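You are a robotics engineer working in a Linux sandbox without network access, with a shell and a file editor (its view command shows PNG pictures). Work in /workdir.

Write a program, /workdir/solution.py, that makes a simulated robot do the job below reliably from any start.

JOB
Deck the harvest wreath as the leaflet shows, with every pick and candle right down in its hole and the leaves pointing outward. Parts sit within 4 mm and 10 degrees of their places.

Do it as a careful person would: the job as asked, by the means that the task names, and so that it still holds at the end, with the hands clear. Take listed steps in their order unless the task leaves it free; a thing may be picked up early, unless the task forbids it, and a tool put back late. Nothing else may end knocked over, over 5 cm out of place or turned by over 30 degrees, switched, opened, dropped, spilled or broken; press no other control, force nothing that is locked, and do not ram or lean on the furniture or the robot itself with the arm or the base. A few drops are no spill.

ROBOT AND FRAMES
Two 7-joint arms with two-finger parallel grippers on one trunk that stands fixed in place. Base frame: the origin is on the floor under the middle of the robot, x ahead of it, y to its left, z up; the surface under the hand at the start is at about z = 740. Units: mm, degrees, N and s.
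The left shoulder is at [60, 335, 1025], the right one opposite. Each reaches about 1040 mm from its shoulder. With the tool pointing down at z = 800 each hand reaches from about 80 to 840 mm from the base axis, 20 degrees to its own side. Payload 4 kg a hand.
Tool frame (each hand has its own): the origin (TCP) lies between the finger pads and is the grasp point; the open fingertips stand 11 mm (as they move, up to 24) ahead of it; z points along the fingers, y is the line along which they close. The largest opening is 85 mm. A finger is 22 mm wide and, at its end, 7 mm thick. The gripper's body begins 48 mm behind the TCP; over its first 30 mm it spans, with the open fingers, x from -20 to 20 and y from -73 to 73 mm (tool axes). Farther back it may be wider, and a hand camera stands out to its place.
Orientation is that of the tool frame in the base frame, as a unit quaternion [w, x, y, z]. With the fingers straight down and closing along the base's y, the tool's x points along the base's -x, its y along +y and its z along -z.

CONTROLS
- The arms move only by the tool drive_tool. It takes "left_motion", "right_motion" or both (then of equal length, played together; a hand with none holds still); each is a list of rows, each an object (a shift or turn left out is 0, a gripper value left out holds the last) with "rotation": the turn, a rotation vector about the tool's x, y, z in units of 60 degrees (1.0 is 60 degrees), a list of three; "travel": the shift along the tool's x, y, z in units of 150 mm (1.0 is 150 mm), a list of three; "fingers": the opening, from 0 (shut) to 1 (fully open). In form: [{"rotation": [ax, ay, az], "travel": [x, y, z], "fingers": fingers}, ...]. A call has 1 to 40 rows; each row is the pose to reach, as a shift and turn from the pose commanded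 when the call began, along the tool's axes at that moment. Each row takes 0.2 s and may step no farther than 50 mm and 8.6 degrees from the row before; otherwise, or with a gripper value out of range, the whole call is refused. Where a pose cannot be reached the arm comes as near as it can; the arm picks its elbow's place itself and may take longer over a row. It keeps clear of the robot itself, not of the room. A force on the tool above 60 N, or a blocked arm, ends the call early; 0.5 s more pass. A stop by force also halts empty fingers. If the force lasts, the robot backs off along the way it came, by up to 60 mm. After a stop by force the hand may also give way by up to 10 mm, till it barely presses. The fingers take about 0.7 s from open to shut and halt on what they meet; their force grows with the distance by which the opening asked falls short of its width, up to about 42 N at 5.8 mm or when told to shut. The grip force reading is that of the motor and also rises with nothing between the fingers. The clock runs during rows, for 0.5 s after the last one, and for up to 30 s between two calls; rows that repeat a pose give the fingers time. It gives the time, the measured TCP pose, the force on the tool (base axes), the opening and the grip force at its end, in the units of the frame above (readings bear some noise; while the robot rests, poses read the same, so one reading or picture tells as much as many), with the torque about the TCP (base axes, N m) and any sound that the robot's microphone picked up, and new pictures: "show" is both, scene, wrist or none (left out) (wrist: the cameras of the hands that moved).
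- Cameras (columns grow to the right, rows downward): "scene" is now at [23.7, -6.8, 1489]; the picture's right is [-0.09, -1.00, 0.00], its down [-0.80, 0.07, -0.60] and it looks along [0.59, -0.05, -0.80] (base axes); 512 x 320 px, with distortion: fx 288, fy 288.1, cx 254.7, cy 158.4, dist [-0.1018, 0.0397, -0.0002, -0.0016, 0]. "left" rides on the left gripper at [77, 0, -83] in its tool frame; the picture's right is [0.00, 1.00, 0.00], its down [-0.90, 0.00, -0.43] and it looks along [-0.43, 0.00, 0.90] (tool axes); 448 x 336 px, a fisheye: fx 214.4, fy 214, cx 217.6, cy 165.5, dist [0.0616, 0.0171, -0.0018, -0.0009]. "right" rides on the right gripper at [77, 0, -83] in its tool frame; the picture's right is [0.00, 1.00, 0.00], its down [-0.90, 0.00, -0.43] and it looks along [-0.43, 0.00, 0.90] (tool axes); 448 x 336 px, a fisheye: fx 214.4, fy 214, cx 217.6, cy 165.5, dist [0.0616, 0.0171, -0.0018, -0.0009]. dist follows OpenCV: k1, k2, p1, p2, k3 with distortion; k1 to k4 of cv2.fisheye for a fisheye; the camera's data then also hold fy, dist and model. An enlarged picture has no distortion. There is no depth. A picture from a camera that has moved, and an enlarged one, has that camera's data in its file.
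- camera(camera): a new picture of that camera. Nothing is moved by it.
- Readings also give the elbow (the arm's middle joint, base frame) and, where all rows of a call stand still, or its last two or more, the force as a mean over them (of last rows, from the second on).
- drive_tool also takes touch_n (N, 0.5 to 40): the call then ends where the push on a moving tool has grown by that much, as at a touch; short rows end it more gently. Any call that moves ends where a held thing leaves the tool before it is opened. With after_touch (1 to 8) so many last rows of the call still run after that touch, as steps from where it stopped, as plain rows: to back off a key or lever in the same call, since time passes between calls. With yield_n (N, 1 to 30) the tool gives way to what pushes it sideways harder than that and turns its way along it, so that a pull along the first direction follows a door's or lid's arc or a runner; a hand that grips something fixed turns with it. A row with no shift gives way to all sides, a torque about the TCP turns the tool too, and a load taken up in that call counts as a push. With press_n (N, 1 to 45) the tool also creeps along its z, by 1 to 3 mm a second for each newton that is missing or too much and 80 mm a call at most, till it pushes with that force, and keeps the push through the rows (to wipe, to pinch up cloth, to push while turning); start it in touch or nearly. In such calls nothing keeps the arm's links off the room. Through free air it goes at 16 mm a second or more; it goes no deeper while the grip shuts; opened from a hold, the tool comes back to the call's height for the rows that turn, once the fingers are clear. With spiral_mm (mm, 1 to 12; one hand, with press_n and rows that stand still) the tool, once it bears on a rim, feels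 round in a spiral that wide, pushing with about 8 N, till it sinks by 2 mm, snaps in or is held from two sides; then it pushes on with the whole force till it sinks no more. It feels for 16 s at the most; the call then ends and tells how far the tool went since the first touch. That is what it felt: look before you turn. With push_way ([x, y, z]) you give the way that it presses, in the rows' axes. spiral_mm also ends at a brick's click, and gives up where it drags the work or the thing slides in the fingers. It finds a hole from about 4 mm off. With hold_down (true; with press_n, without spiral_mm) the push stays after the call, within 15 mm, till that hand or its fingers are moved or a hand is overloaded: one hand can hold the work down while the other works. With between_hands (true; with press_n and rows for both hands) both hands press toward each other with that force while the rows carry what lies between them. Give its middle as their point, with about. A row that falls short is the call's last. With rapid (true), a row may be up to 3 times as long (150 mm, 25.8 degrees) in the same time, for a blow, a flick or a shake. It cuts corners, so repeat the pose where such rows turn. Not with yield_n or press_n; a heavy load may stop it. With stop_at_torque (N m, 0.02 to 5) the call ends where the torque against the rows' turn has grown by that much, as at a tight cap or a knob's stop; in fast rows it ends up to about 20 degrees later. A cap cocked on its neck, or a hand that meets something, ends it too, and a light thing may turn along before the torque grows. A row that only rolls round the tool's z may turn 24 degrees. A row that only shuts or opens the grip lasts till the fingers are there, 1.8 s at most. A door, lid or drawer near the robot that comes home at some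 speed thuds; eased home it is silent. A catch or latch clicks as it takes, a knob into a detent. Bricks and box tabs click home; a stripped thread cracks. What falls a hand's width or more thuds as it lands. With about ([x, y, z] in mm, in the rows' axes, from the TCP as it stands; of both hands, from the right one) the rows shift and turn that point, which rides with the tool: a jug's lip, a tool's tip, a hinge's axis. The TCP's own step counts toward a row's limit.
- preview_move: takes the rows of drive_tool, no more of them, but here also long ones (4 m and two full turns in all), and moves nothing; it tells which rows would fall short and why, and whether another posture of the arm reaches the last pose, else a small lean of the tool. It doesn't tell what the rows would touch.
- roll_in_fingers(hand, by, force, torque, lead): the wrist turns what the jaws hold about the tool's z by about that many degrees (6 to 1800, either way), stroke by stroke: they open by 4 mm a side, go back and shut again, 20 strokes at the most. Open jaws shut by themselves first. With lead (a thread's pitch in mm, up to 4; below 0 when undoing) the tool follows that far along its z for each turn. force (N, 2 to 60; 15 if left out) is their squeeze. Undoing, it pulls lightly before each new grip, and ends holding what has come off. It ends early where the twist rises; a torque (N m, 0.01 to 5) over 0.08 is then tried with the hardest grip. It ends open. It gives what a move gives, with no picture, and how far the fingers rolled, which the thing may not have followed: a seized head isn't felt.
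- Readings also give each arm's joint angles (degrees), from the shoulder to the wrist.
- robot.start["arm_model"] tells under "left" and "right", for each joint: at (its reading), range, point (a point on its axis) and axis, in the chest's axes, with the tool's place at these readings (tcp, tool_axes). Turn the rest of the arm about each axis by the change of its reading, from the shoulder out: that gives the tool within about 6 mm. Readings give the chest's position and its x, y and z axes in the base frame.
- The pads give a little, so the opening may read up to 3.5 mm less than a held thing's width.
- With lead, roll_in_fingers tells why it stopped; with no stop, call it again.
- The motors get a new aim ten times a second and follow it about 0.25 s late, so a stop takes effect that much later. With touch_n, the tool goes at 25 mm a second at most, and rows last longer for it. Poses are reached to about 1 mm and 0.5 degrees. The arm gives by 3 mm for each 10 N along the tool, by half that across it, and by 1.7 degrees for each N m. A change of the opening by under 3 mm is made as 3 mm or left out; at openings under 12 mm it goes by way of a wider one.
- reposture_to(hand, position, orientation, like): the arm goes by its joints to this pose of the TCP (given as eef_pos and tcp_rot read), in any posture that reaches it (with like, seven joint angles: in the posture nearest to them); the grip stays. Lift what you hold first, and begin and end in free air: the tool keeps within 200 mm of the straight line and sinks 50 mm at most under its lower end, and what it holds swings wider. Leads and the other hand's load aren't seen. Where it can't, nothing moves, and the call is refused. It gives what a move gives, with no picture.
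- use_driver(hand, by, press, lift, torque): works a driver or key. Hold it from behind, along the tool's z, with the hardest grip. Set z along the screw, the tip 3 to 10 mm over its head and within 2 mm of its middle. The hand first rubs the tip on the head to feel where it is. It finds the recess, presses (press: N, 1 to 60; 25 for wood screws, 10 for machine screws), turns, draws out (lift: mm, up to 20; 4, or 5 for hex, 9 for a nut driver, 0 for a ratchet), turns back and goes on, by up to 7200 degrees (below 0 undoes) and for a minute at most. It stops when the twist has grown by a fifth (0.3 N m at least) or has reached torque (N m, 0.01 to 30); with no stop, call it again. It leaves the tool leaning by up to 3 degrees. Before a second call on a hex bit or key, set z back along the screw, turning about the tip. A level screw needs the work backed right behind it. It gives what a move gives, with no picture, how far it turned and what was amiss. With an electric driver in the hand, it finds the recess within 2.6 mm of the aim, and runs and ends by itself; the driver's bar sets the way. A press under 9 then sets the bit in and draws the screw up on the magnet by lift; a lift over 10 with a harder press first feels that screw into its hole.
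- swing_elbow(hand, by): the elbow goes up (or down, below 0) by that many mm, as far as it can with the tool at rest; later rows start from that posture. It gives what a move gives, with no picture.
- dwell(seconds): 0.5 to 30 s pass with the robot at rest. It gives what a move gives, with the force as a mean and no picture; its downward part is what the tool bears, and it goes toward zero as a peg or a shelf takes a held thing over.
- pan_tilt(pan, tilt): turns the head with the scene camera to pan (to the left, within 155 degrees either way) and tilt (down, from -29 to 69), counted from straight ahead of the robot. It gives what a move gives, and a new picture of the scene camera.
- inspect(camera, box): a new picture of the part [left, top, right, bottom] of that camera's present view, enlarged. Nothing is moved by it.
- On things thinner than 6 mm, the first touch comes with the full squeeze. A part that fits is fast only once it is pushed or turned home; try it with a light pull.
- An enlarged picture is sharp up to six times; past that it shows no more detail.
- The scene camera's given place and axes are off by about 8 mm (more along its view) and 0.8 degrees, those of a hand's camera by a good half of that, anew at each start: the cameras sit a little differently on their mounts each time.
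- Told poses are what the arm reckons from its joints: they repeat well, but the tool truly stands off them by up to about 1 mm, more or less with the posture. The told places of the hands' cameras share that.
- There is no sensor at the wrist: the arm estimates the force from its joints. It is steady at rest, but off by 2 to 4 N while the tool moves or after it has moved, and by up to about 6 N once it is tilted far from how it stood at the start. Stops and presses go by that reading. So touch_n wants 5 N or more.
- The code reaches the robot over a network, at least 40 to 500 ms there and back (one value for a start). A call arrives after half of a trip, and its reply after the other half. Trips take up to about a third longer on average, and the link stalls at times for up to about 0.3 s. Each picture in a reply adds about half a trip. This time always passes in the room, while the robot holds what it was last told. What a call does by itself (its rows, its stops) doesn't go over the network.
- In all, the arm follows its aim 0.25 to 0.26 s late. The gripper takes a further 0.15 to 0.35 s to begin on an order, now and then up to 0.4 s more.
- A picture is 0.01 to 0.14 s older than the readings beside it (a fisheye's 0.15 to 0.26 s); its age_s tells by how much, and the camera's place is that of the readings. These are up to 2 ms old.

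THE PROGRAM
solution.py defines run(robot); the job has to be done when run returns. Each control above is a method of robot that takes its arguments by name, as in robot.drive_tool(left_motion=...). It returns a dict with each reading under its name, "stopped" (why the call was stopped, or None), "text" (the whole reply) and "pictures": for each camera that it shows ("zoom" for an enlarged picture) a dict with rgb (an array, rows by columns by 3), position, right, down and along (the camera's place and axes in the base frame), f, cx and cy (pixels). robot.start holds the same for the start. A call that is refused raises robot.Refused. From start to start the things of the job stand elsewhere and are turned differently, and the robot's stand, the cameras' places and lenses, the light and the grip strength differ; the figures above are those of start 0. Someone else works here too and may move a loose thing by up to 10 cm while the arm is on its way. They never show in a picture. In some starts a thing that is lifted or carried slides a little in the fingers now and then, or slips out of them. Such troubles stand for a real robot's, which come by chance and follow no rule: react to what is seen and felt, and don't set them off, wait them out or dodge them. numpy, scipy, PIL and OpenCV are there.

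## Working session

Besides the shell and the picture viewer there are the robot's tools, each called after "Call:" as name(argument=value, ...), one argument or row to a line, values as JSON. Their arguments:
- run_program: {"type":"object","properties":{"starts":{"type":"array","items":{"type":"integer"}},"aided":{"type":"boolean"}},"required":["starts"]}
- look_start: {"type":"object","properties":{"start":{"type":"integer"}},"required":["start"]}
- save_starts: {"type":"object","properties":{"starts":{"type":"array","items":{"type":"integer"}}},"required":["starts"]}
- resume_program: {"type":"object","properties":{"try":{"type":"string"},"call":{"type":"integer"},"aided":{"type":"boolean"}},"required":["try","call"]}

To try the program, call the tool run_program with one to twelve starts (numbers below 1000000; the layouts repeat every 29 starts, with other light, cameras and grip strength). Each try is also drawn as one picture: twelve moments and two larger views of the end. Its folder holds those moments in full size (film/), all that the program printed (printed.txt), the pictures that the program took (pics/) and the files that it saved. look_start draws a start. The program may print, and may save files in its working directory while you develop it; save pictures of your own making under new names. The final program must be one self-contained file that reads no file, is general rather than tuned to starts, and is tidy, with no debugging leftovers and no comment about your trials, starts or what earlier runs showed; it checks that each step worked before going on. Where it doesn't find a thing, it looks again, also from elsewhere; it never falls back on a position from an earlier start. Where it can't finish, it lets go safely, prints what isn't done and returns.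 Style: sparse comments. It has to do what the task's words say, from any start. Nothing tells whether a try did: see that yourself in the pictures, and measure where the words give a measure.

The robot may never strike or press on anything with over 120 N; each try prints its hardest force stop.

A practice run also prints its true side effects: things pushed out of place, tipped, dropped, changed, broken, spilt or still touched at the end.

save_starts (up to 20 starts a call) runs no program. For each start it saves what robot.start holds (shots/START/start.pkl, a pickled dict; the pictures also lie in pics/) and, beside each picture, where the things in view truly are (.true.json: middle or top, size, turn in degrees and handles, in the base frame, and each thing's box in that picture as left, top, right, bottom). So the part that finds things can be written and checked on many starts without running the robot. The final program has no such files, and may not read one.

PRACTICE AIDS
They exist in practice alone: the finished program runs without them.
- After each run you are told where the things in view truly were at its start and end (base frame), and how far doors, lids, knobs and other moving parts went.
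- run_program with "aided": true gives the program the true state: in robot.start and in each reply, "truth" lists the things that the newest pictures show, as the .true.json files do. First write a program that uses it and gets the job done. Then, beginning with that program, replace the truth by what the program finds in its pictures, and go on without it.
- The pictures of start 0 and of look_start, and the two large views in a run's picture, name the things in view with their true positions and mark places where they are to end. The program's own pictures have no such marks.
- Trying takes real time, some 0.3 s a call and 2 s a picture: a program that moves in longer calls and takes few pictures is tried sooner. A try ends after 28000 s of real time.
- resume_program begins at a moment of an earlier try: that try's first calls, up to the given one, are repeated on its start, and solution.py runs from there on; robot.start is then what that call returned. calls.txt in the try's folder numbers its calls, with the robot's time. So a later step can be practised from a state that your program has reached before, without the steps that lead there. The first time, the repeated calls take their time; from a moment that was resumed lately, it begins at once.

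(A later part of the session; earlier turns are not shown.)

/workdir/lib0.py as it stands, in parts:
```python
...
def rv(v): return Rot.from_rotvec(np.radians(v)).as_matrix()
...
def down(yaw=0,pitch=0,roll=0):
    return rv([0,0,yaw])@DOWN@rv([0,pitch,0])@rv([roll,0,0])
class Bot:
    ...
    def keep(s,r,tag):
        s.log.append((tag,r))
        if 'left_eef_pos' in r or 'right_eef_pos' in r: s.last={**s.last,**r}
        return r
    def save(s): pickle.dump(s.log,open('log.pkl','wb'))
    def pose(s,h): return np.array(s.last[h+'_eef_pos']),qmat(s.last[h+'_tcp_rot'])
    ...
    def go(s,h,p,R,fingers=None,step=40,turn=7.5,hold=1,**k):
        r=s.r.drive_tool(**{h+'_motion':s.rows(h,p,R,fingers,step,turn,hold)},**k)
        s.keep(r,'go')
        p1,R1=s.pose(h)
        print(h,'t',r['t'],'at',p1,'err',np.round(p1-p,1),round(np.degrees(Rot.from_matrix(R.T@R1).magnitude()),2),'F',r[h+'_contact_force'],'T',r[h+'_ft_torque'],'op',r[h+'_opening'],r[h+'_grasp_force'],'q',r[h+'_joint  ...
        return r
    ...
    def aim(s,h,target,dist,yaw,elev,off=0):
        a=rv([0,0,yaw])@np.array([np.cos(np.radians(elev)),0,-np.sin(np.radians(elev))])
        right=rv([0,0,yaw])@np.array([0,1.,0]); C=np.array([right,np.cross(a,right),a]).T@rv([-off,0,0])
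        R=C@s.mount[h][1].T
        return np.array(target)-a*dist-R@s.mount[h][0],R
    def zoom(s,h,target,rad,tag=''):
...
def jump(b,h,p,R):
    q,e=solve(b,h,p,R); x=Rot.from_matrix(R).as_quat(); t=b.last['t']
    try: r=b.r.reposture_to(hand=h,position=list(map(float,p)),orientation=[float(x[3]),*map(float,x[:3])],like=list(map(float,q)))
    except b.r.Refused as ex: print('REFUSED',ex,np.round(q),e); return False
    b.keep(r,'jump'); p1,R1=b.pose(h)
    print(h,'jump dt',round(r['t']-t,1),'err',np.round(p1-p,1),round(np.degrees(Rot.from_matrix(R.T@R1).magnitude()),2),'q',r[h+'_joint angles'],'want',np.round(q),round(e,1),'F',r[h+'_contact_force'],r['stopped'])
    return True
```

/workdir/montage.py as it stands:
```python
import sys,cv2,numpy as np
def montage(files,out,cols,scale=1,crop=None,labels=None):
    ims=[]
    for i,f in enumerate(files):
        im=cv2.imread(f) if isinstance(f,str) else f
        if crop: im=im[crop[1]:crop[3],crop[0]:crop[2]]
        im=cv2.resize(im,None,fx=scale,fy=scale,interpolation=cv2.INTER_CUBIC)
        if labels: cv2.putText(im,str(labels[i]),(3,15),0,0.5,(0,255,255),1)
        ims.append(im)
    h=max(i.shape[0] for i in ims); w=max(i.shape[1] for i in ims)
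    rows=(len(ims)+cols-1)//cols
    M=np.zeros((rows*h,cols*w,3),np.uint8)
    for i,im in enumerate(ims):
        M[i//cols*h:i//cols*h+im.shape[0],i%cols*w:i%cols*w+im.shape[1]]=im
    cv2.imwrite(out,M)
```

View /workdir/v/a.png

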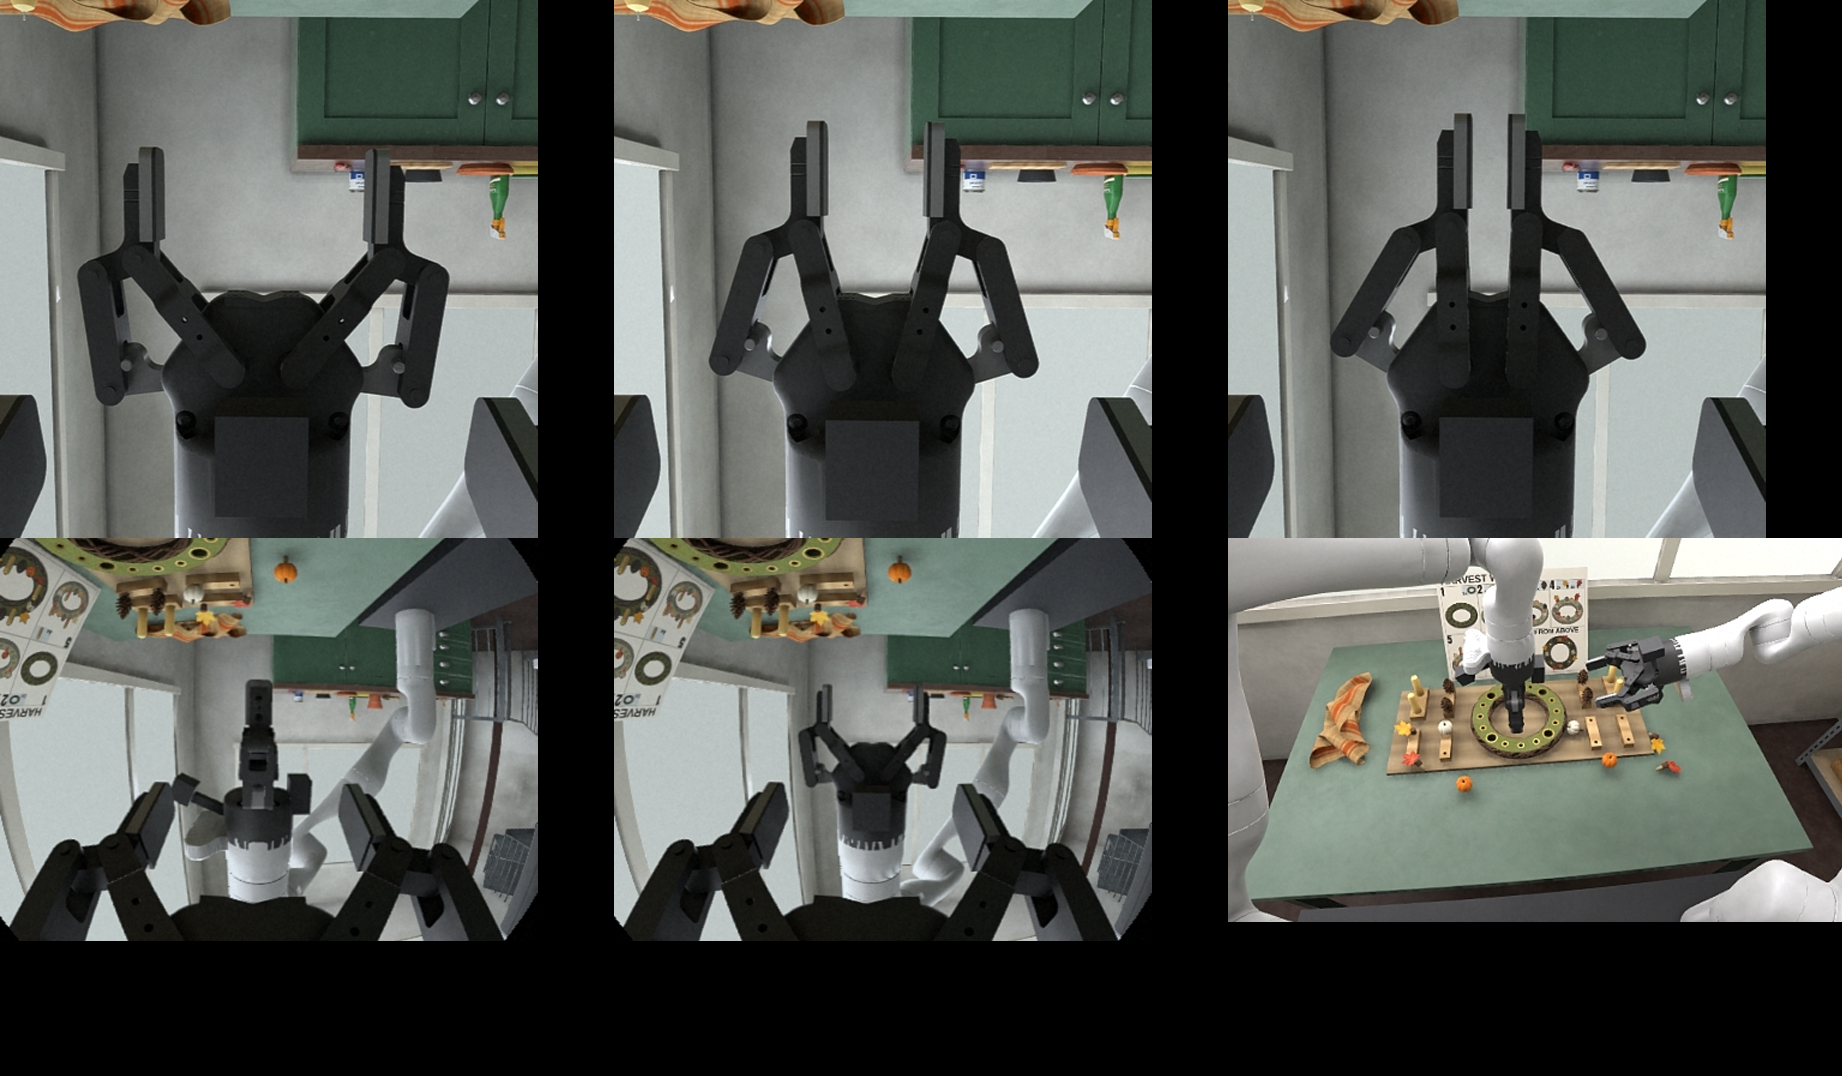

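View /workdir/v/b.png

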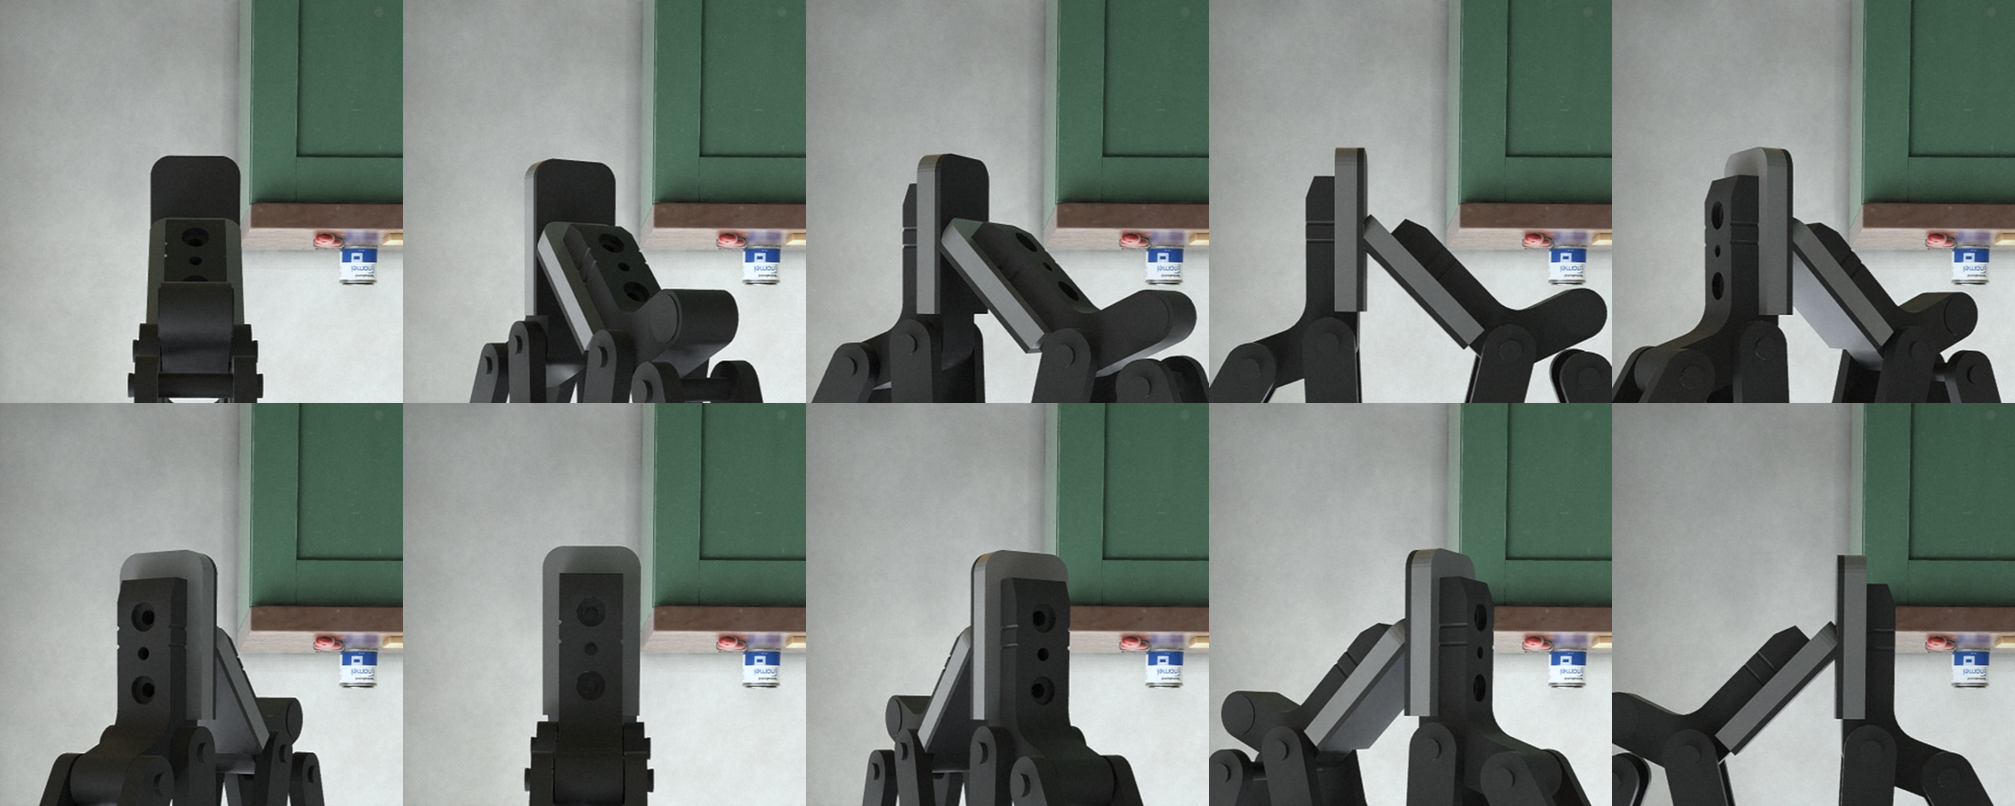

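View /workdir/v/c.png

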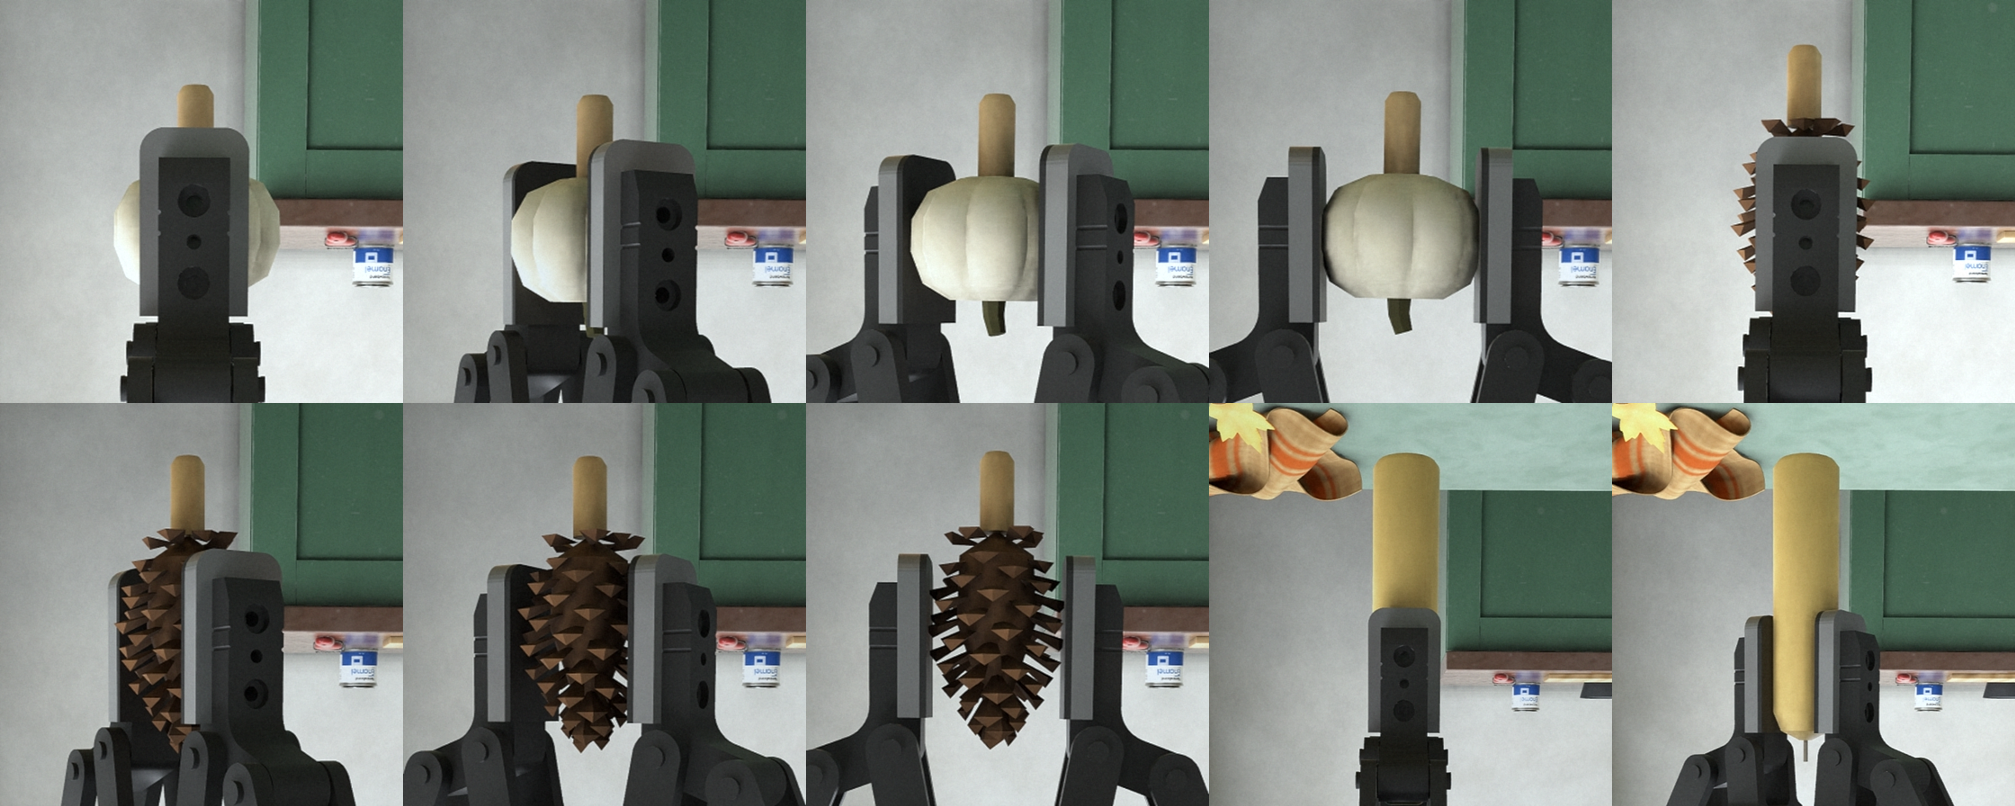

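View /workdir/v/d.png

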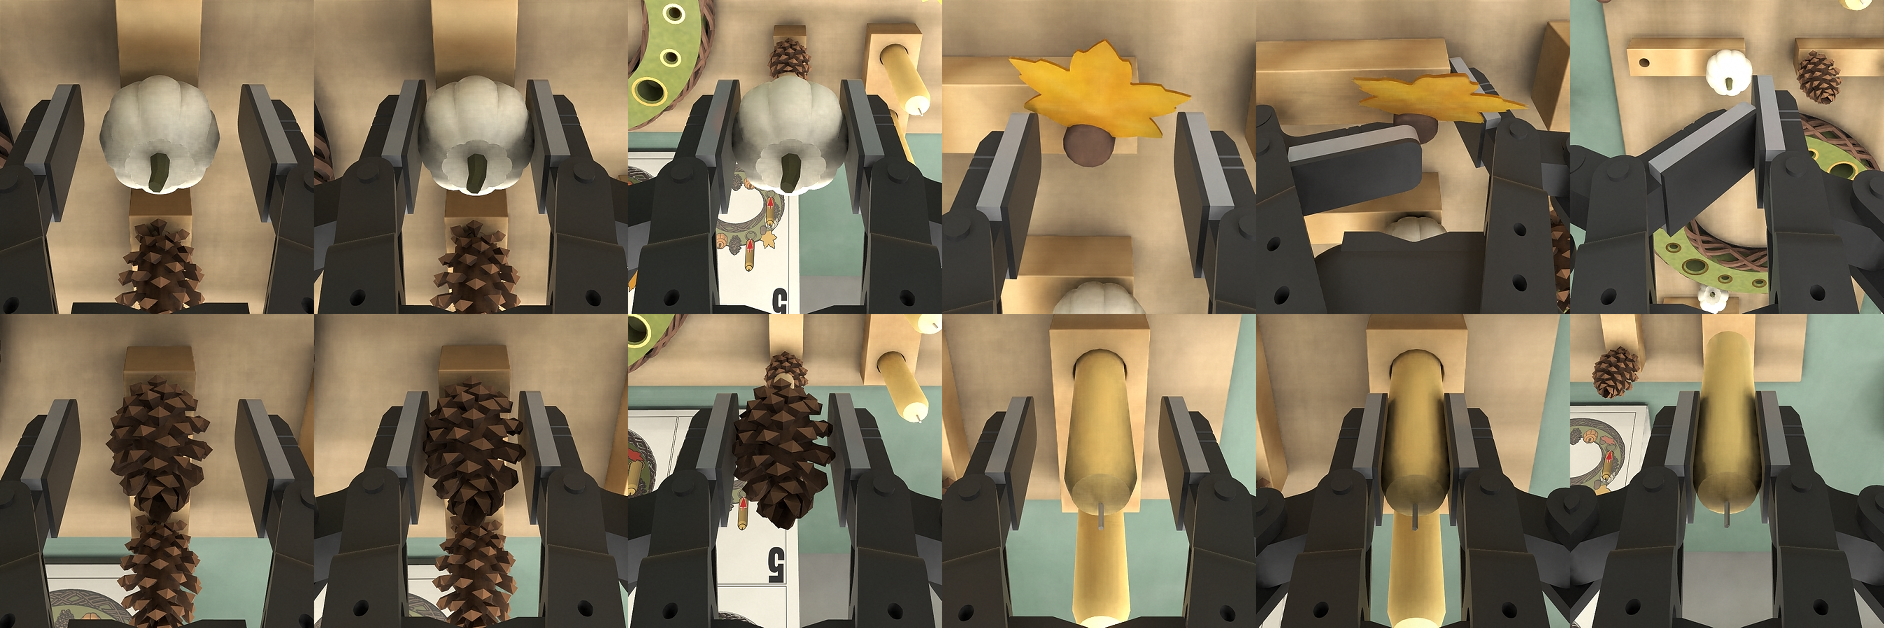

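```bash
cd /workdir; cat > cal0.py <<'E'
from lib0 import *
from scipy.optimize import least_squares
from scipy.ndimage import map_coordinates
class View:
    def __init__(s,pic,cam,delta=None):
        s.rgb=pic['rgb']; s.f=pic['f']; s.c=np.array([pic['cx'],pic['cy']]); s.cam=cam
        s.p0=np.array(pic['position'],float); s.C0=Rot.from_matrix(np.array([pic['right'],pic['down'],pic['along']]).T).as_matrix()
        s.fix(np.zeros(6) if delta is None else delta)
    def fix(s,d): s.p=s.p0+s.C0@d[:3]; s.C=s.C0@rv(d[3:6])
    def proj(s,X):
        x=(X-s.p)@s.C; return x[...,:2]/x[...,2:]*s.f+s.c
    def ray(s,uv):
        uv=np.asarray(uv,float); d=np.concatenate([(uv-s.c)/s.f,np.ones(uv.shape[:-1]+(1,))],-1)@s.C.T
        return d/np.linalg.norm(d,axis=-1,keepdims=True)
    def plane(s,uv,z):
        d=s.ray(uv); return s.p+d*((z-s.p[2])/d[...,2])[...,None]
    def sample(s,X,img=None):
        uv=s.proj(X).astype(np.float32); return cv2.remap(s.rgb if img is None else img,uv[...,0],uv[...,1],cv2.INTER_LINEAR)
def grid(o,u,v,n,m,res):
    a,b=np.meshgrid((np.arange(n)-(n-1)/2)*res,(np.arange(m)-(m-1)/2)*res)
    return np.array(o)+a[...,None]*np.array(u)+b[...,None]*np.array(v)
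def holes(ring,r=104):
    a=np.radians(ring[3]-22.5*np.arange(16)); return np.c_[ring[0]+r*np.cos(a),ring[1]+r*np.sin(a),np.full(16,ring[2])]
def rim(v,c,rad):
    f=v.rgb.astype(np.float32); feat=cv2.GaussianBlur(f[...,0]/(f[...,1]+1),(0,0),0.6)
    a=np.linspace(0,2*np.pi,48,endpoint=False); d=np.c_[np.cos(a),np.sin(a),0*a]
    s=v.sample
    off=grid([0,0,0],[1,0,0],[0,1,0],41,41,0.5).reshape(-1,1,3)
    sc=np.clip(s(c+off+d*(rad-1),feat)-s(c+off+d*(rad+1),feat),-.1,.1).mean(1)
    c=c+off[sc.argmax(),0]
    for it in range(3):
        rr=rad+np.arange(-1.4,1.41,.1); P=s(c+d[:,None]*rr[:,None],feat)
        g=np.maximum(-np.gradient(P,axis=1),0)**3; e=(g*rr).sum(1)/(g.sum(1)+1e-12)
        x=least_squares(lambda x:x[0]*d[:,0]+x[1]*d[:,1]+x[2]-e,[0,0,rad],loss='soft_l1',f_scale=.1)
        c=c+[x.x[0],x.x[1],0]
    return c,x.x[2],np.median(np.abs(x.fun)),sc.max()
if __name__=='__main__':
    L=pickle.load(open('runs/005_start0/log.pkl','rb'))
    V=[View(r['pictures']['zoom'],r['cam']) for t,r in L if t=='zoom ring']
    ring=np.array([607,-6,775,0.]); obs=[]
    for v in V:
        o=[rim(v,h,14.5 if i%4==2 else 8) for i,h in enumerate(holes(ring))]
        print(np.round([x[1] for x in o],1),np.round(max(x[2] for x in o),2),np.round(min(x[3] for x in o),3))
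        obs.append((v.proj(np.array([x[0] for x in o])),np.array([x[2]<.15 and x[3]>.05 for x in o])))
    def res(x,each=False):
        out=[]
        for v,(uv,ok) in zip(V,obs):
            v.fix(x[5:11] if v.cam=='left' else x[11:17]); out.append((v.plane(uv,x[2])-holes(x[:4],x[4]))[ok,:2])
        return out if each else np.concatenate(out).ravel()
    x=least_squares(res,np.r_[ring,104,np.zeros(12)],loss='soft_l1',f_scale=.3).x
    print(np.round(x,2))
    for r in res(x,True): print(len(r),np.round(r.mean(0),2),np.round(r.std(0),2))
    pickle.dump({'left':x[5:11],'right':x[11:17]},open('cal_start0.pkl','wb'))
    im=V[3].sample(grid([x[0]+75,x[1]-60,x[2]],[0,-1,0],[-1,0,0],800,800,.15)); cv2.imwrite('v/a.png',im[...,::-1])
E
python3 cal0.py
```

```text
[ 8.5  8.5 15.   8.5  7.8  7.7 14.   7.6  8.5  7.9 14.1  7.8  7.9  8.4
 15.1  8.5] 0.49 0.017
[ 8.5  7.5 14.3  7.5  8.7  8.5 14.7  8.3  8.3  8.4 14.7  8.6  7.7  8.
 14.2  8.1] 0.51 0.016
[ 8.3  8.3 14.9  8.7  8.4  8.4 14.8  8.4  8.4  8.5 14.9  8.5  8.5  8.6
 14.6  8.3] 0.1 0.031
[ 8.6  8.6 14.8  8.3  8.4  8.4 14.8  8.4  8.5  8.6 15.1  8.6  8.5  8.6
 14.9  8.6] 0.08 0.07
[ 7.6  7.6 14.3  8.6  8.4  8.4 14.8  8.6  8.7  8.7 15.1  8.6  8.7  7.6
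 14.1  7.6] 0.46 0.019
[ 7.3  8.1 14.8  8.3  7.7  8.5 14.8  8.5  8.5  8.6 15.1  8.   7.4  7.8
 14.2  8. ] 0.46 0.017
[ 8.4  8.5 14.3  7.8  7.6  7.6 13.9  7.4  7.3  7.5 14.   7.7  7.6  7.3
 14.9  8.3] 0.48 0.024
[ 7.4  7.5 14.1  7.6  7.4  8.5 14.8  8.4  8.4  8.4 14.9  8.8  7.5  7.5
 14.2  7.3] 0.4 0.024
[ 7.4  7.5 13.8  8.8  8.5  8.4 14.8  8.4  8.4  8.6 14.9  8.5  8.7  8.
 13.9  7.7] 0.7 0.022
[ 7.8  8.9 15.   8.4  8.4  8.4 14.8  8.5  8.5  8.7 15.1  8.6  8.7  8.7
 15.3  7.2] 0.72 0.025
[ 7.5  7.8 14.1  7.6  8.6  8.5 15.1  8.8  8.9  8.8 15.1  8.7  8.1  7.5
 14.   7.7] 0.6 0.023
[ 7.3  7.7 14.1  7.9  7.4  8.6 15.   8.6  8.6  8.6 15.3  7.4  7.4  8.
 14.2  7.8] 0.54 0.022
[ 6.0667e+02 -6.4100e+00  7.7610e+02  2.0000e-02  1.0197e+02  1.7500e+00
 -1.8100e+00 -7.1900e+00  2.7000e-01 -4.4000e-01  1.6000e-01  2.0100e+00
 -2.1000e-01 -7.9800e+00  5.0000e-01  3.0000e-02 -1.5000e-01]
7 [-0.1  -0.26] [0.04 0.05]
9 [-0.09 -0.73] [0.03 0.04]
10 [-0.07 -0.27] [0.76 0.43]
16 [-0.05 -0.22] [0.07 0.1 ]
10 [ 0.03 -0.07] [0.05 0.06]
6 [-0.15 -0.5 ] [0.03 0.09]
4 [0.29 1.4 ] [0.07 0.03]
6 [0.24 0.49] [0.19 0.18]
10 [0.01 0.3 ] [0.3  0.17]
12 [0.25 0.32] [0.24 0.19]
6 [-0.19  0.21] [0.08 0.12]
6 [0.09 1.6 ] [0.17 0.06]
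```

```bash
cd /workdir; python3 - <<'E'
s=open('cal0.py').read()
a=s.index('def rim'); b=s.index("if __name__")
s=s[:a]+'''def rim(v,c,rad):
    f=v.rgb.astype(np.float32)
    a=np.linspace(0,2*np.pi,48,endpoint=False); d=np.c_[np.cos(a),np.sin(a),0*a]
    s=v.sample
    off=grid([0,0,0],[1,0,0],[0,1,0],41,41,0.5).reshape(-1,1,3)
    out=s(c+off+d*(rad+1.3),f); inn=s(c+off+d*(rad-1.1),f); green=np.median(out,1)[:,None]
    sc=(np.minimum(np.linalg.norm(inn-green,axis=2),40)*(inn[...,0]>.9*green[...,0])-2*np.minimum(np.linalg.norm(out-green,axis=2),40)).mean(1)
    c=c+off[sc.argmax(),0]
    for it in range(3):
        rr=rad+np.arange(-1.3,1.31,.1); P=s(c+d[:,None]*rr[:,None],f)
        g=np.linalg.norm(np.gradient(P,axis=1),axis=2)**4; e=(g*rr).sum(1)/(g.sum(1)+1e-12)
        x=least_squares(lambda x:x[0]*d[:,0]+x[1]*d[:,1]+x[2]-e,[0,0,rad],loss='soft_l1',f_scale=.1)
        c=c+[x.x[0],x.x[1],0]
    return c,x.x[2],np.median(np.abs(x.fun)),sc.max()
'''+s[b:]
s=s.replace('r=104','r=102').replace('14.5 if i%4==2 else 8','14.8 if i%4==2 else 8.4').replace('x[3]>.05','x[3]>5').replace("print(np.round([x[1] for x in o],1),","print(np.round([x[1] for x in o],1).tolist(),")
open('cal0.py','w').write(s)
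E
python3 cal0.py
```

```text
[8.4, 8.4, 14.8, 8.4, 8.4, 8.4, 14.7, 8.3, 8.3, 8.3, 14.7, 8.4, 8.4, 8.4, 14.7, 8.4] 0.11 24.224
[8.4, 8.4, 14.7, 8.4, 8.3, 8.2, 14.5, 8.3, 8.1, 8.2, 14.5, 8.3, 8.3, 8.3, 14.7, 8.4] 0.1 22.674
[8.4, 8.4, 14.7, 8.3, 8.2, 8.4, 14.7, 8.3, 8.0, 8.3, 14.6, 8.3, 8.3, 8.3, 14.6, 8.3] 0.15 21.273
[8.3, 8.3, 14.6, 8.1, 8.2, 8.4, 14.6, 8.0, 8.1, 8.2, 14.6, 8.3, 8.3, 8.3, 14.6, 8.3] 0.16 20.516
[8.4, 8.3, 14.6, 8.3, 8.3, 8.2, 14.6, 8.3, 8.3, 8.3, 14.6, 8.3, 8.3, 8.4, 14.7, 8.4] 0.1 29.529
[8.4, 8.3, 14.7, 8.3, 8.3, 8.3, 14.6, 8.3, 8.2, 8.3, 14.6, 8.4, 8.4, 8.4, 14.8, 8.4] 0.11 28.271
[8.3, 8.3, 14.7, 8.4, 8.5, 8.5, 14.8, 8.4, 8.4, 8.5, 14.9, 8.5, 8.5, 8.4, 14.7, 8.3] 0.11 26.883
[8.5, 8.5, 14.8, 8.5, 8.3, 8.2, 14.5, 8.2, 8.2, 8.2, 14.7, 8.4, 8.5, 8.5, 14.8, 8.5] 0.14 27.062
[8.5, 8.5, 14.8, 8.4, 8.0, 8.2, 14.6, 8.2, 8.0, 8.3, 14.7, 8.3, 8.4, 8.4, 14.8, 8.5] 0.15 23.223
[8.4, 8.4, 14.7, 8.1, 8.3, 8.3, 14.5, 7.9, 8.0, 8.2, 14.6, 8.3, 8.3, 8.4, 14.8, 8.4] 0.21 20.916
[8.5, 8.5, 14.9, 8.5, 8.4, 8.3, 14.7, 8.4, 8.4, 8.4, 14.7, 8.4, 8.4, 8.5, 14.9, 8.5] 0.1 26.498
[8.4, 8.4, 14.8, 8.5, 8.4, 8.4, 14.8, 8.3, 8.3, 8.3, 14.7, 8.4, 8.5, 8.5, 14.8, 8.5] 0.1 26.518
[ 6.0673e+02 -6.2300e+00  7.7662e+02  4.0000e-02  1.0218e+02  6.5000e-01
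 -3.3300e+00 -7.7300e+00  0.0000e+00 -3.0000e-01  3.1000e-01  2.1600e+00
 -2.7000e-01 -9.1300e+00  4.4000e-01  1.0000e-02 -2.3000e-01]
16 [-0.07 -0.42] [0.14 0.11]
16 [-0.1  -1.07] [0.12 0.1 ]
16 [-0.13 -0.91] [0.66 0.61]
15 [-0.23 -0.42] [0.15 0.12]
16 [ 0.07 -0.21] [0.08 0.09]
16 [-0.33 -0.62] [0.12 0.1 ]
16 [0.07 0.87] [0.13 0.07]
16 [0.04 0.56] [0.07 0.06]
15 [0.02 0.34] [0.08 0.08]
14 [0.32 0.46] [0.07 0.08]
16 [-0.07  0.19] [0.09 0.05]
16 [0.36 1.23] [0.11 0.07]
```

View /workdir/v/a.png

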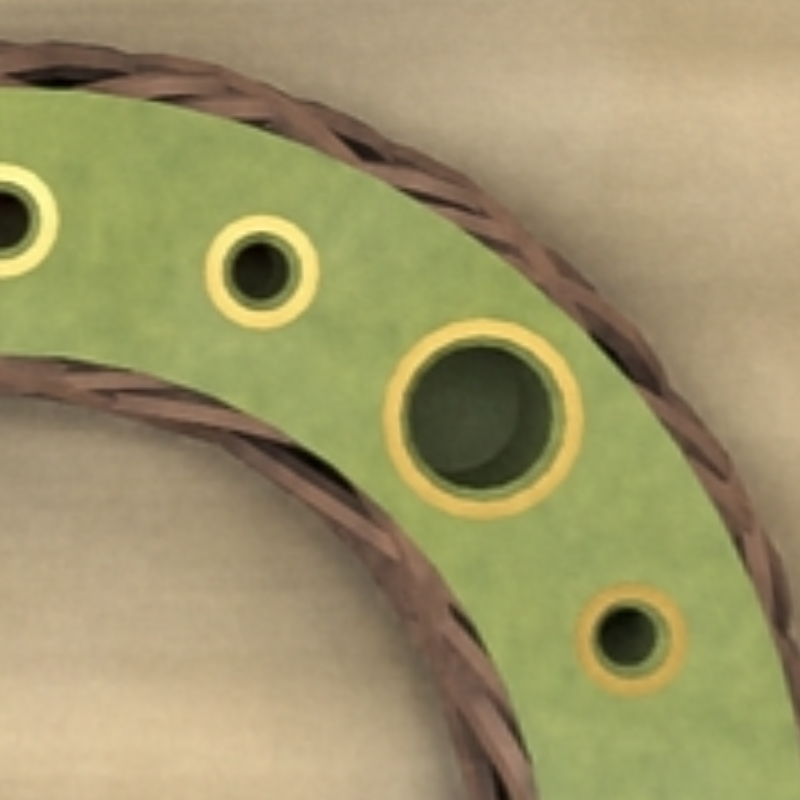

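```bash
cd /workdir; cat >> cal0.py <<'E'
    for cam in('left','right'):
      for free in (0,1):
        S=[(v,o) for v,o in zip(V,obs) if v.cam==cam]
        def res(x,each=False):
            out=[]
            for v,(uv,ok) in S:
                v.fix(x[4:10]); 
                out.append((v.proj(holes(x[:4],102+free*x[10]))-uv)[ok]*300/v.f)
            return out if each else np.concatenate(out).ravel()
        x=least_squares(res,np.r_[ring,np.zeros(7)],loss='soft_l1',f_scale=.3).x
        print(cam,np.round(x,2).tolist())
        if not free:
          for r in res(x,True): print(len(r),np.round(r.mean(0),2),np.round(r.std(0),2),np.round(np.abs(r).max(),2))
          D=pickle.load(open('cal_start0.pkl','rb')); D[cam]=x[4:10]; D[cam+'ring']=x[:4]; pickle.dump(D,open('cal_start0.pkl','wb'))
E
python3 cal0.py | tail -16
```

```text
left [606.8, -5.6, 776.64, 0.18, 0.42, -4.43, -7.15, -0.18, -0.27, 0.15, 0.0]
16 [-0.18  0.11] [0.07 0.04] 0.3
16 [0.1  0.06] [0.04 0.08] 0.19
15 [ 0.11 -0.3 ] [0.12 0.08] 0.45
14 [-0.1   0.35] [0.06 0.1 ] 0.48
16 [-0.06  0.12] [0.04 0.04] 0.18
16 [ 0.12 -0.51] [0.06 0.1 ] 0.65
left [606.81, -5.61, 776.61, 0.18, 0.42, -4.53, -7.44, -0.2, -0.27, 0.15, 0.11]
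right [606.59, -6.78, 775.02, -0.13, 2.34, -0.21, -7.29, 0.59, -0.02, -0.04, 0.0]
16 [-0.15 -0.09] [0.1  0.05] 0.25
16 [ 0.21 -0.1 ] [0.08 0.08] 0.33
16 [-0.36 -0.12] [0.69 0.65] 1.41
15 [0.13 0.13] [0.12 0.1 ] 0.32
16 [ 0.08 -0.08] [0.11 0.06] 0.27
16 [-0.15  0.2 ] [0.07 0.08] 0.32
right [606.61, -6.8, 774.88, -0.12, 2.28, -0.71, -8.06, 0.5, -0.01, -0.04, 0.32]
```

```bash
cd /workdir; cat > t.py <<'E'
exec(open('cal0.py').read().split("    for cam in('left','right'):")[0].replace("print(","(lambda *a:0)("))
D=pickle.load(open('cal_start0.pkl','rb'))
v=V[2]; v.fix(D['right']); P=v.plane(obs[2][0],D['rightring'][2]); H=holes(D['rightring']); print(np.round(P-H,2)[::2,:2].tolist())
J=[r for t,r in L if t=='jump']; Z=[r for t,r in L if t=='zoom ring']
for z,v in zip(Z,V):
    p,R=z['poses'][z['cam']]; print(z['cam'],np.round(R.T@(v.p0-p),2),np.round(np.degrees(Rot.from_matrix(R.T@v.C0).as_rotvec()),2),z['pictures']['zoom']['age_s'])
E
python3 t.py
```

```text
Traceback (most recent call last):
  File "/workdir/t.py", line 3, in <module>
    v=V[2]; v.fix(D['right']); P=v.plane(obs[2][0],D['rightring'][2]); H=holes(D['rightring']); print(np.round(P-H,2)[::2,:2].tolist())
                                                   ~^^^^^^^^^^^^^
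KeyError: 'rightring'
```

```bash
cd /workdir; python3 cal0.py >/dev/null; cp cal_start0.pkl cal0_keep.pkl; sed -i 's/cal_start0/cal0_keep/' t.py; python3 t.py
```

```text
[[0.28, -1.18], [-0.36, -0.97], [-0.74, -0.42], [-0.55, 0.45], [0.28, 0.44], [0.89, 0.35], [1.17, -0.28], [0.93, -0.94]]
right [ 76.83  -0.9  -83.35] [-20.07 -19.83  88.24] 0.244
right [ 76.58  -0.79 -83.47] [-20.05 -19.97  88.27] 0.244
right [ 76.01   0.85 -83.5 ] [-19.93 -20.11  88.78] 0.23
right [ 76.37   0.34 -83.14] [-20.04 -19.95  88.28] 0.25
right [ 77.33   0.31 -83.31] [-20.07 -19.98  88.3 ] 0.256
right [ 7.757e+01  8.000e-02 -8.313e+01] [-20.05 -19.86  88.13] 0.227
left [ 76.56   0.48 -83.76] [-19.87 -19.94  88.26] 0.242
left [ 77.25   0.29 -83.66] [-19.98 -20.09  88.21] 0.226
left [ 76.67   0.26 -83.3 ] [-19.88 -20.03  88.22] 0.227
left [ 77.31   0.   -83.65] [-19.95 -19.95  88.25] 0.244
left [ 76.77  -0.13 -83.34] [-19.94 -19.99  88.18] 0.224
left [ 7.562e+01  6.000e-02 -8.333e+01] [-20.04 -19.86  88.31] 0.246
```

```bash
cd /workdir; cat > t.py <<'E'
from cal0 import *
from montage import montage
D=pickle.load(open('cal0_keep.pkl','rb'))
L=pickle.load(open('runs/006_start0/log.pkl','rb'))
Z={t:r for t,r in L}
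def gridim(v,o,u,w,n,m,res,step=5):
    im=v.sample(grid(o,u,w,n,m,res)); im=np.ascontiguousarray((255*(im/255.)**0.7).astype(np.uint8)[...,::-1]); ov=im.copy()
    for k in range(-200,201,step):
        x=int(round((n-1)/2+k/res)); y=int(round((m-1)/2+k/res)); c=(0,0,255) if k==0 else (255,255,0) if k%(2*step)==0 else (255,120,0)
        cv2.line(ov,(x,0),(x,m),c); cv2.line(ov,(0,y),(n,y),c)
        if k%(2*step)==0: cv2.putText(im,str(k),(x-8,10),0,.35,(0,0,255)); cv2.putText(im,str(k),(0,y+4),0,.35,(0,0,255))
    return cv2.addWeighted(im,.75,ov,.25,0)
if __name__=='__main__':
  out=[]
  for t,res in(('zoom pumpkin -90',.1),('zoom cone -90',.12),('zoom candle -90',.18),('zoom grip 85',.28),('zoom grip 40',.28),('zoom grip 15',.28)):
    r=Z[t]; v=View(r['pictures']['zoom'],'right',D['right']); p,R=r['poses']['left']
    out.append(gridim(v,p,[1,0,0],[0,0,-1],560,700,res,5 if res<.2 else 10))
  montage(out,'v/a.png',3)
E
python3 t.py
```

```text
(no output)
```

View /workdir/v/a.png

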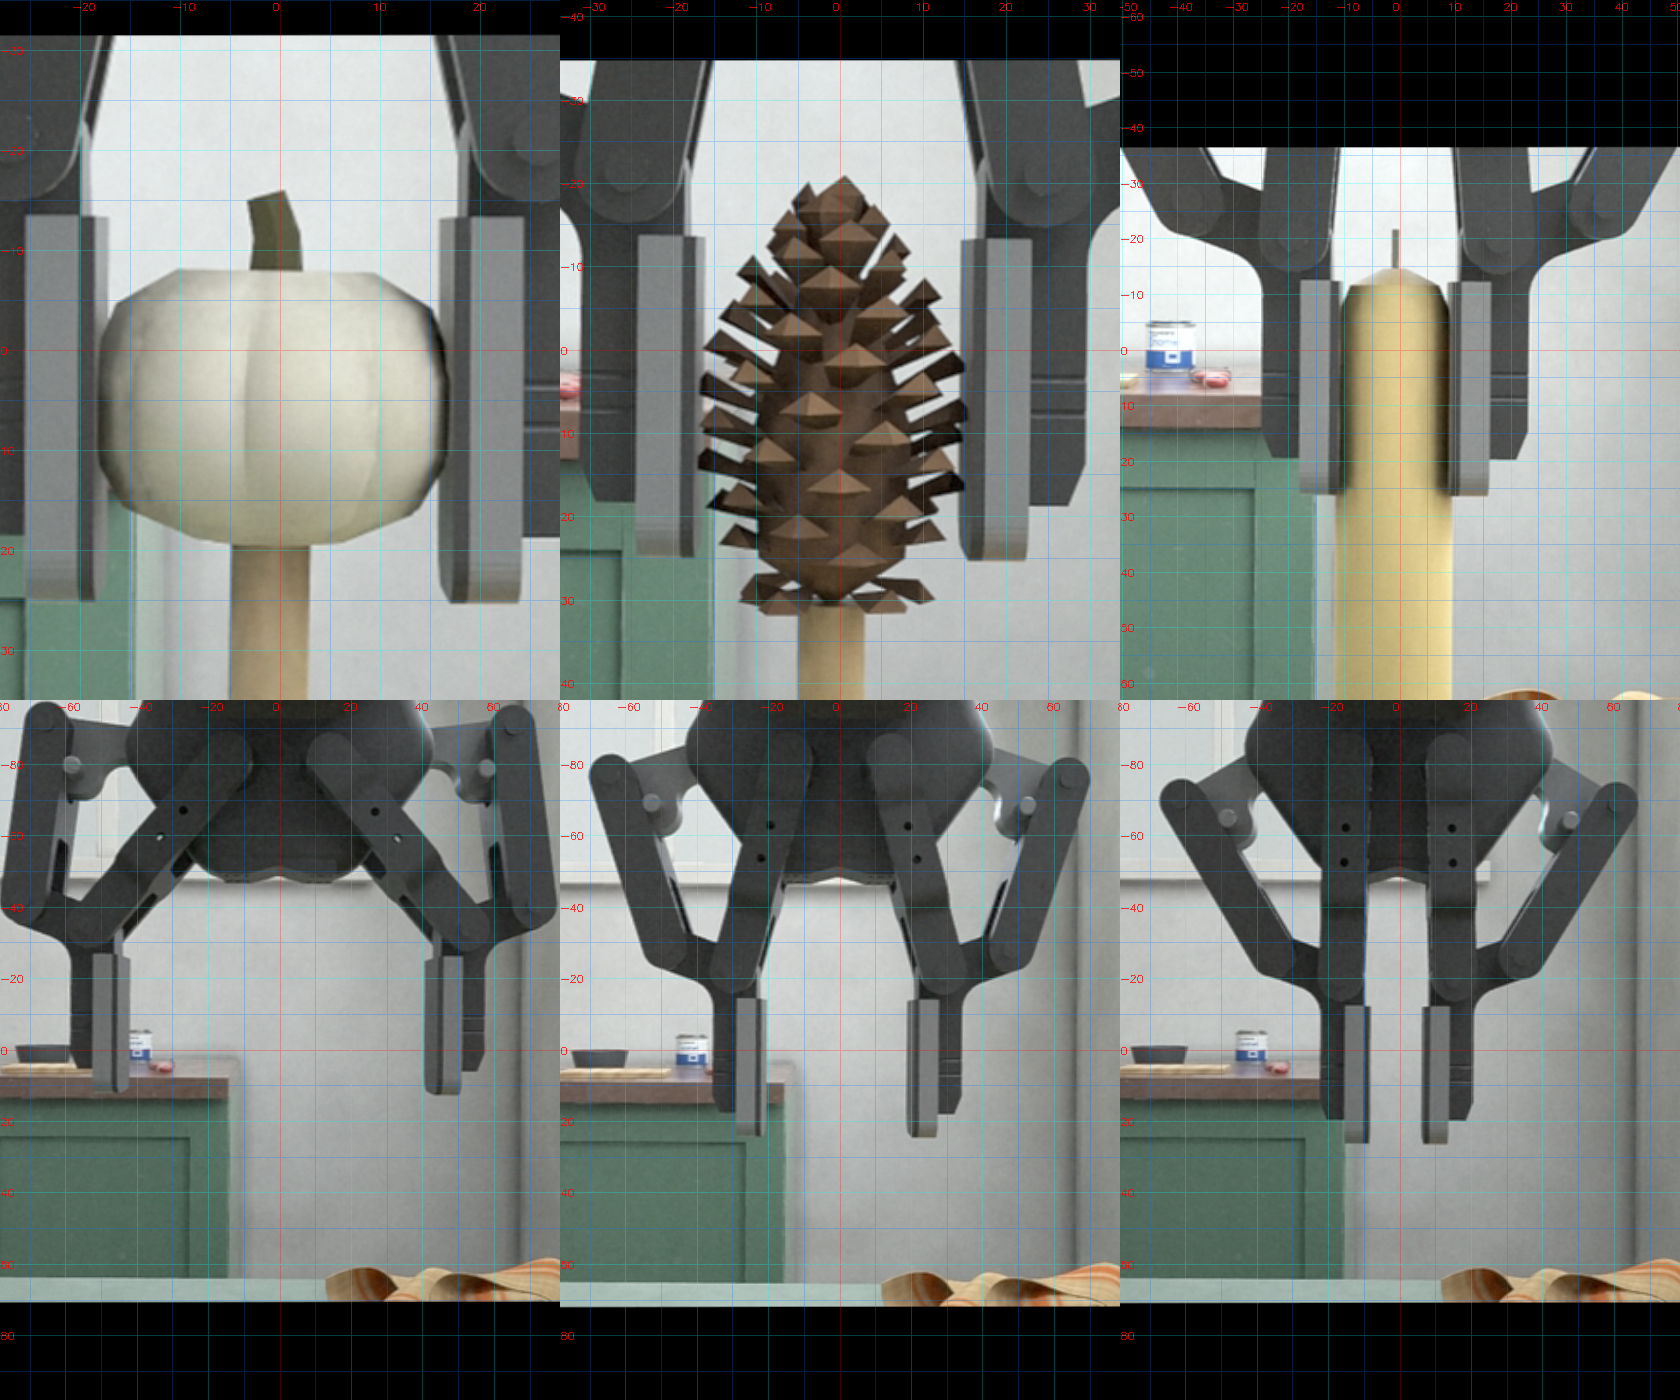

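```bash
cd /workdir
cat > e3.py <<'E'
def run(robot):
    b=Bot(robot)
    S=np.array([450,0,980.])
    T=np.array([571,282,782.])
    for yaw,el,d,off in [(0,70,220,10),(-90,60,200,10),(-135,75,200,15),(-180,60,220,10),(-270,60,200,10)]:
        p,R=b.aim('left',T,d,yaw,el,off)
        if jump(b,'left',p,R):
            time.sleep(.7); b.keep(robot.dwell(seconds=.5),'dwell'); b.zoom('left',T,42,'inrack')
    jump(b,'left',[500,250,1000],down(-90))
    p,R=b.aim('right',S+[0,0,-10],255,90,5,12)
    jump(b,'right',p,R)
    def show(tag,yaws,rad=45,dz=-10):
        for y in yaws:
            b.go('left',S,down(y),hold=4)
            b.zoom('right',S+[0,0,dz],rad,f'{tag} {y}')
    def take(x,y,z,yaw,op):
        b.go('left',[x,y,950],down(yaw),op)
        b.go('left',[x,y,z+45],down(yaw),op,hold=2)
        b.go('left',[x,y,z],down(yaw),op,step=15,hold=2,touch_n=8)
        b.zoom('left',[x,y,z-15],40,'pre')
        b.go('left',[x,y,z],down(yaw),0,hold=6)
        b.zoom('left',[x,y,z-15],40,'held')
        b.go('left',[x,y,z+30],down(yaw),0,step=8)
        b.go('left',[x,y,950],down(yaw),0)
    def put(i,off,z,yaw,op,err=(0,0)):
        a=np.radians(-22.5*i); H=np.array([606.8+102*np.cos(a)+err[0],-5.6+102*np.sin(a)+err[1],z]); R=down(yaw); H=H-R[:,0]*off
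        b.go('left',[H[0],H[1],950],R)
        b.go('left',H+[0,0,24],R,step=30,hold=2)
        b.go('left',H+[0,0,-4],R,step=3,hold=2,touch_n=10)
        p=b.pose('left')[0]
        r=robot.drive_tool(left_motion=[{}]*8,press_n=15); b.keep(r,'press'); print('PRESS',r['text'][-600:],r['left_eef_pos'],r['left_contact_force'])
        b.zoom('left',H-[0,0,20],40,'in')
        b.go('left',b.pose('left')[0],R,op,hold=4)
        b.go('left',[H[0],H[1],950],R,op,step=20)
    take(571,262,795,-90,26)
    show('leaf',[0,-30,-60,-90,-120,-150,-180,-210,-240,-270],45,-20)
    b.go('left',S,down(-130))
    put(13,7,801,-112.5,24)
    take(571,184,796,0,55)
    put(12,0,802,0,48,(1.5,1))
    take(641,184,803,0,55)
    put(11,0,809,-157.5+180,46,(-2,1.5))
    take(646,269,825,0,45)
    put(14,0,831,-45,33,(1,1))
    b.zoom('scene',[607,50,790],130,'end')
    b.save()
E
cat lib0.py e3.py > solution.py
```

```text
(no output)
```

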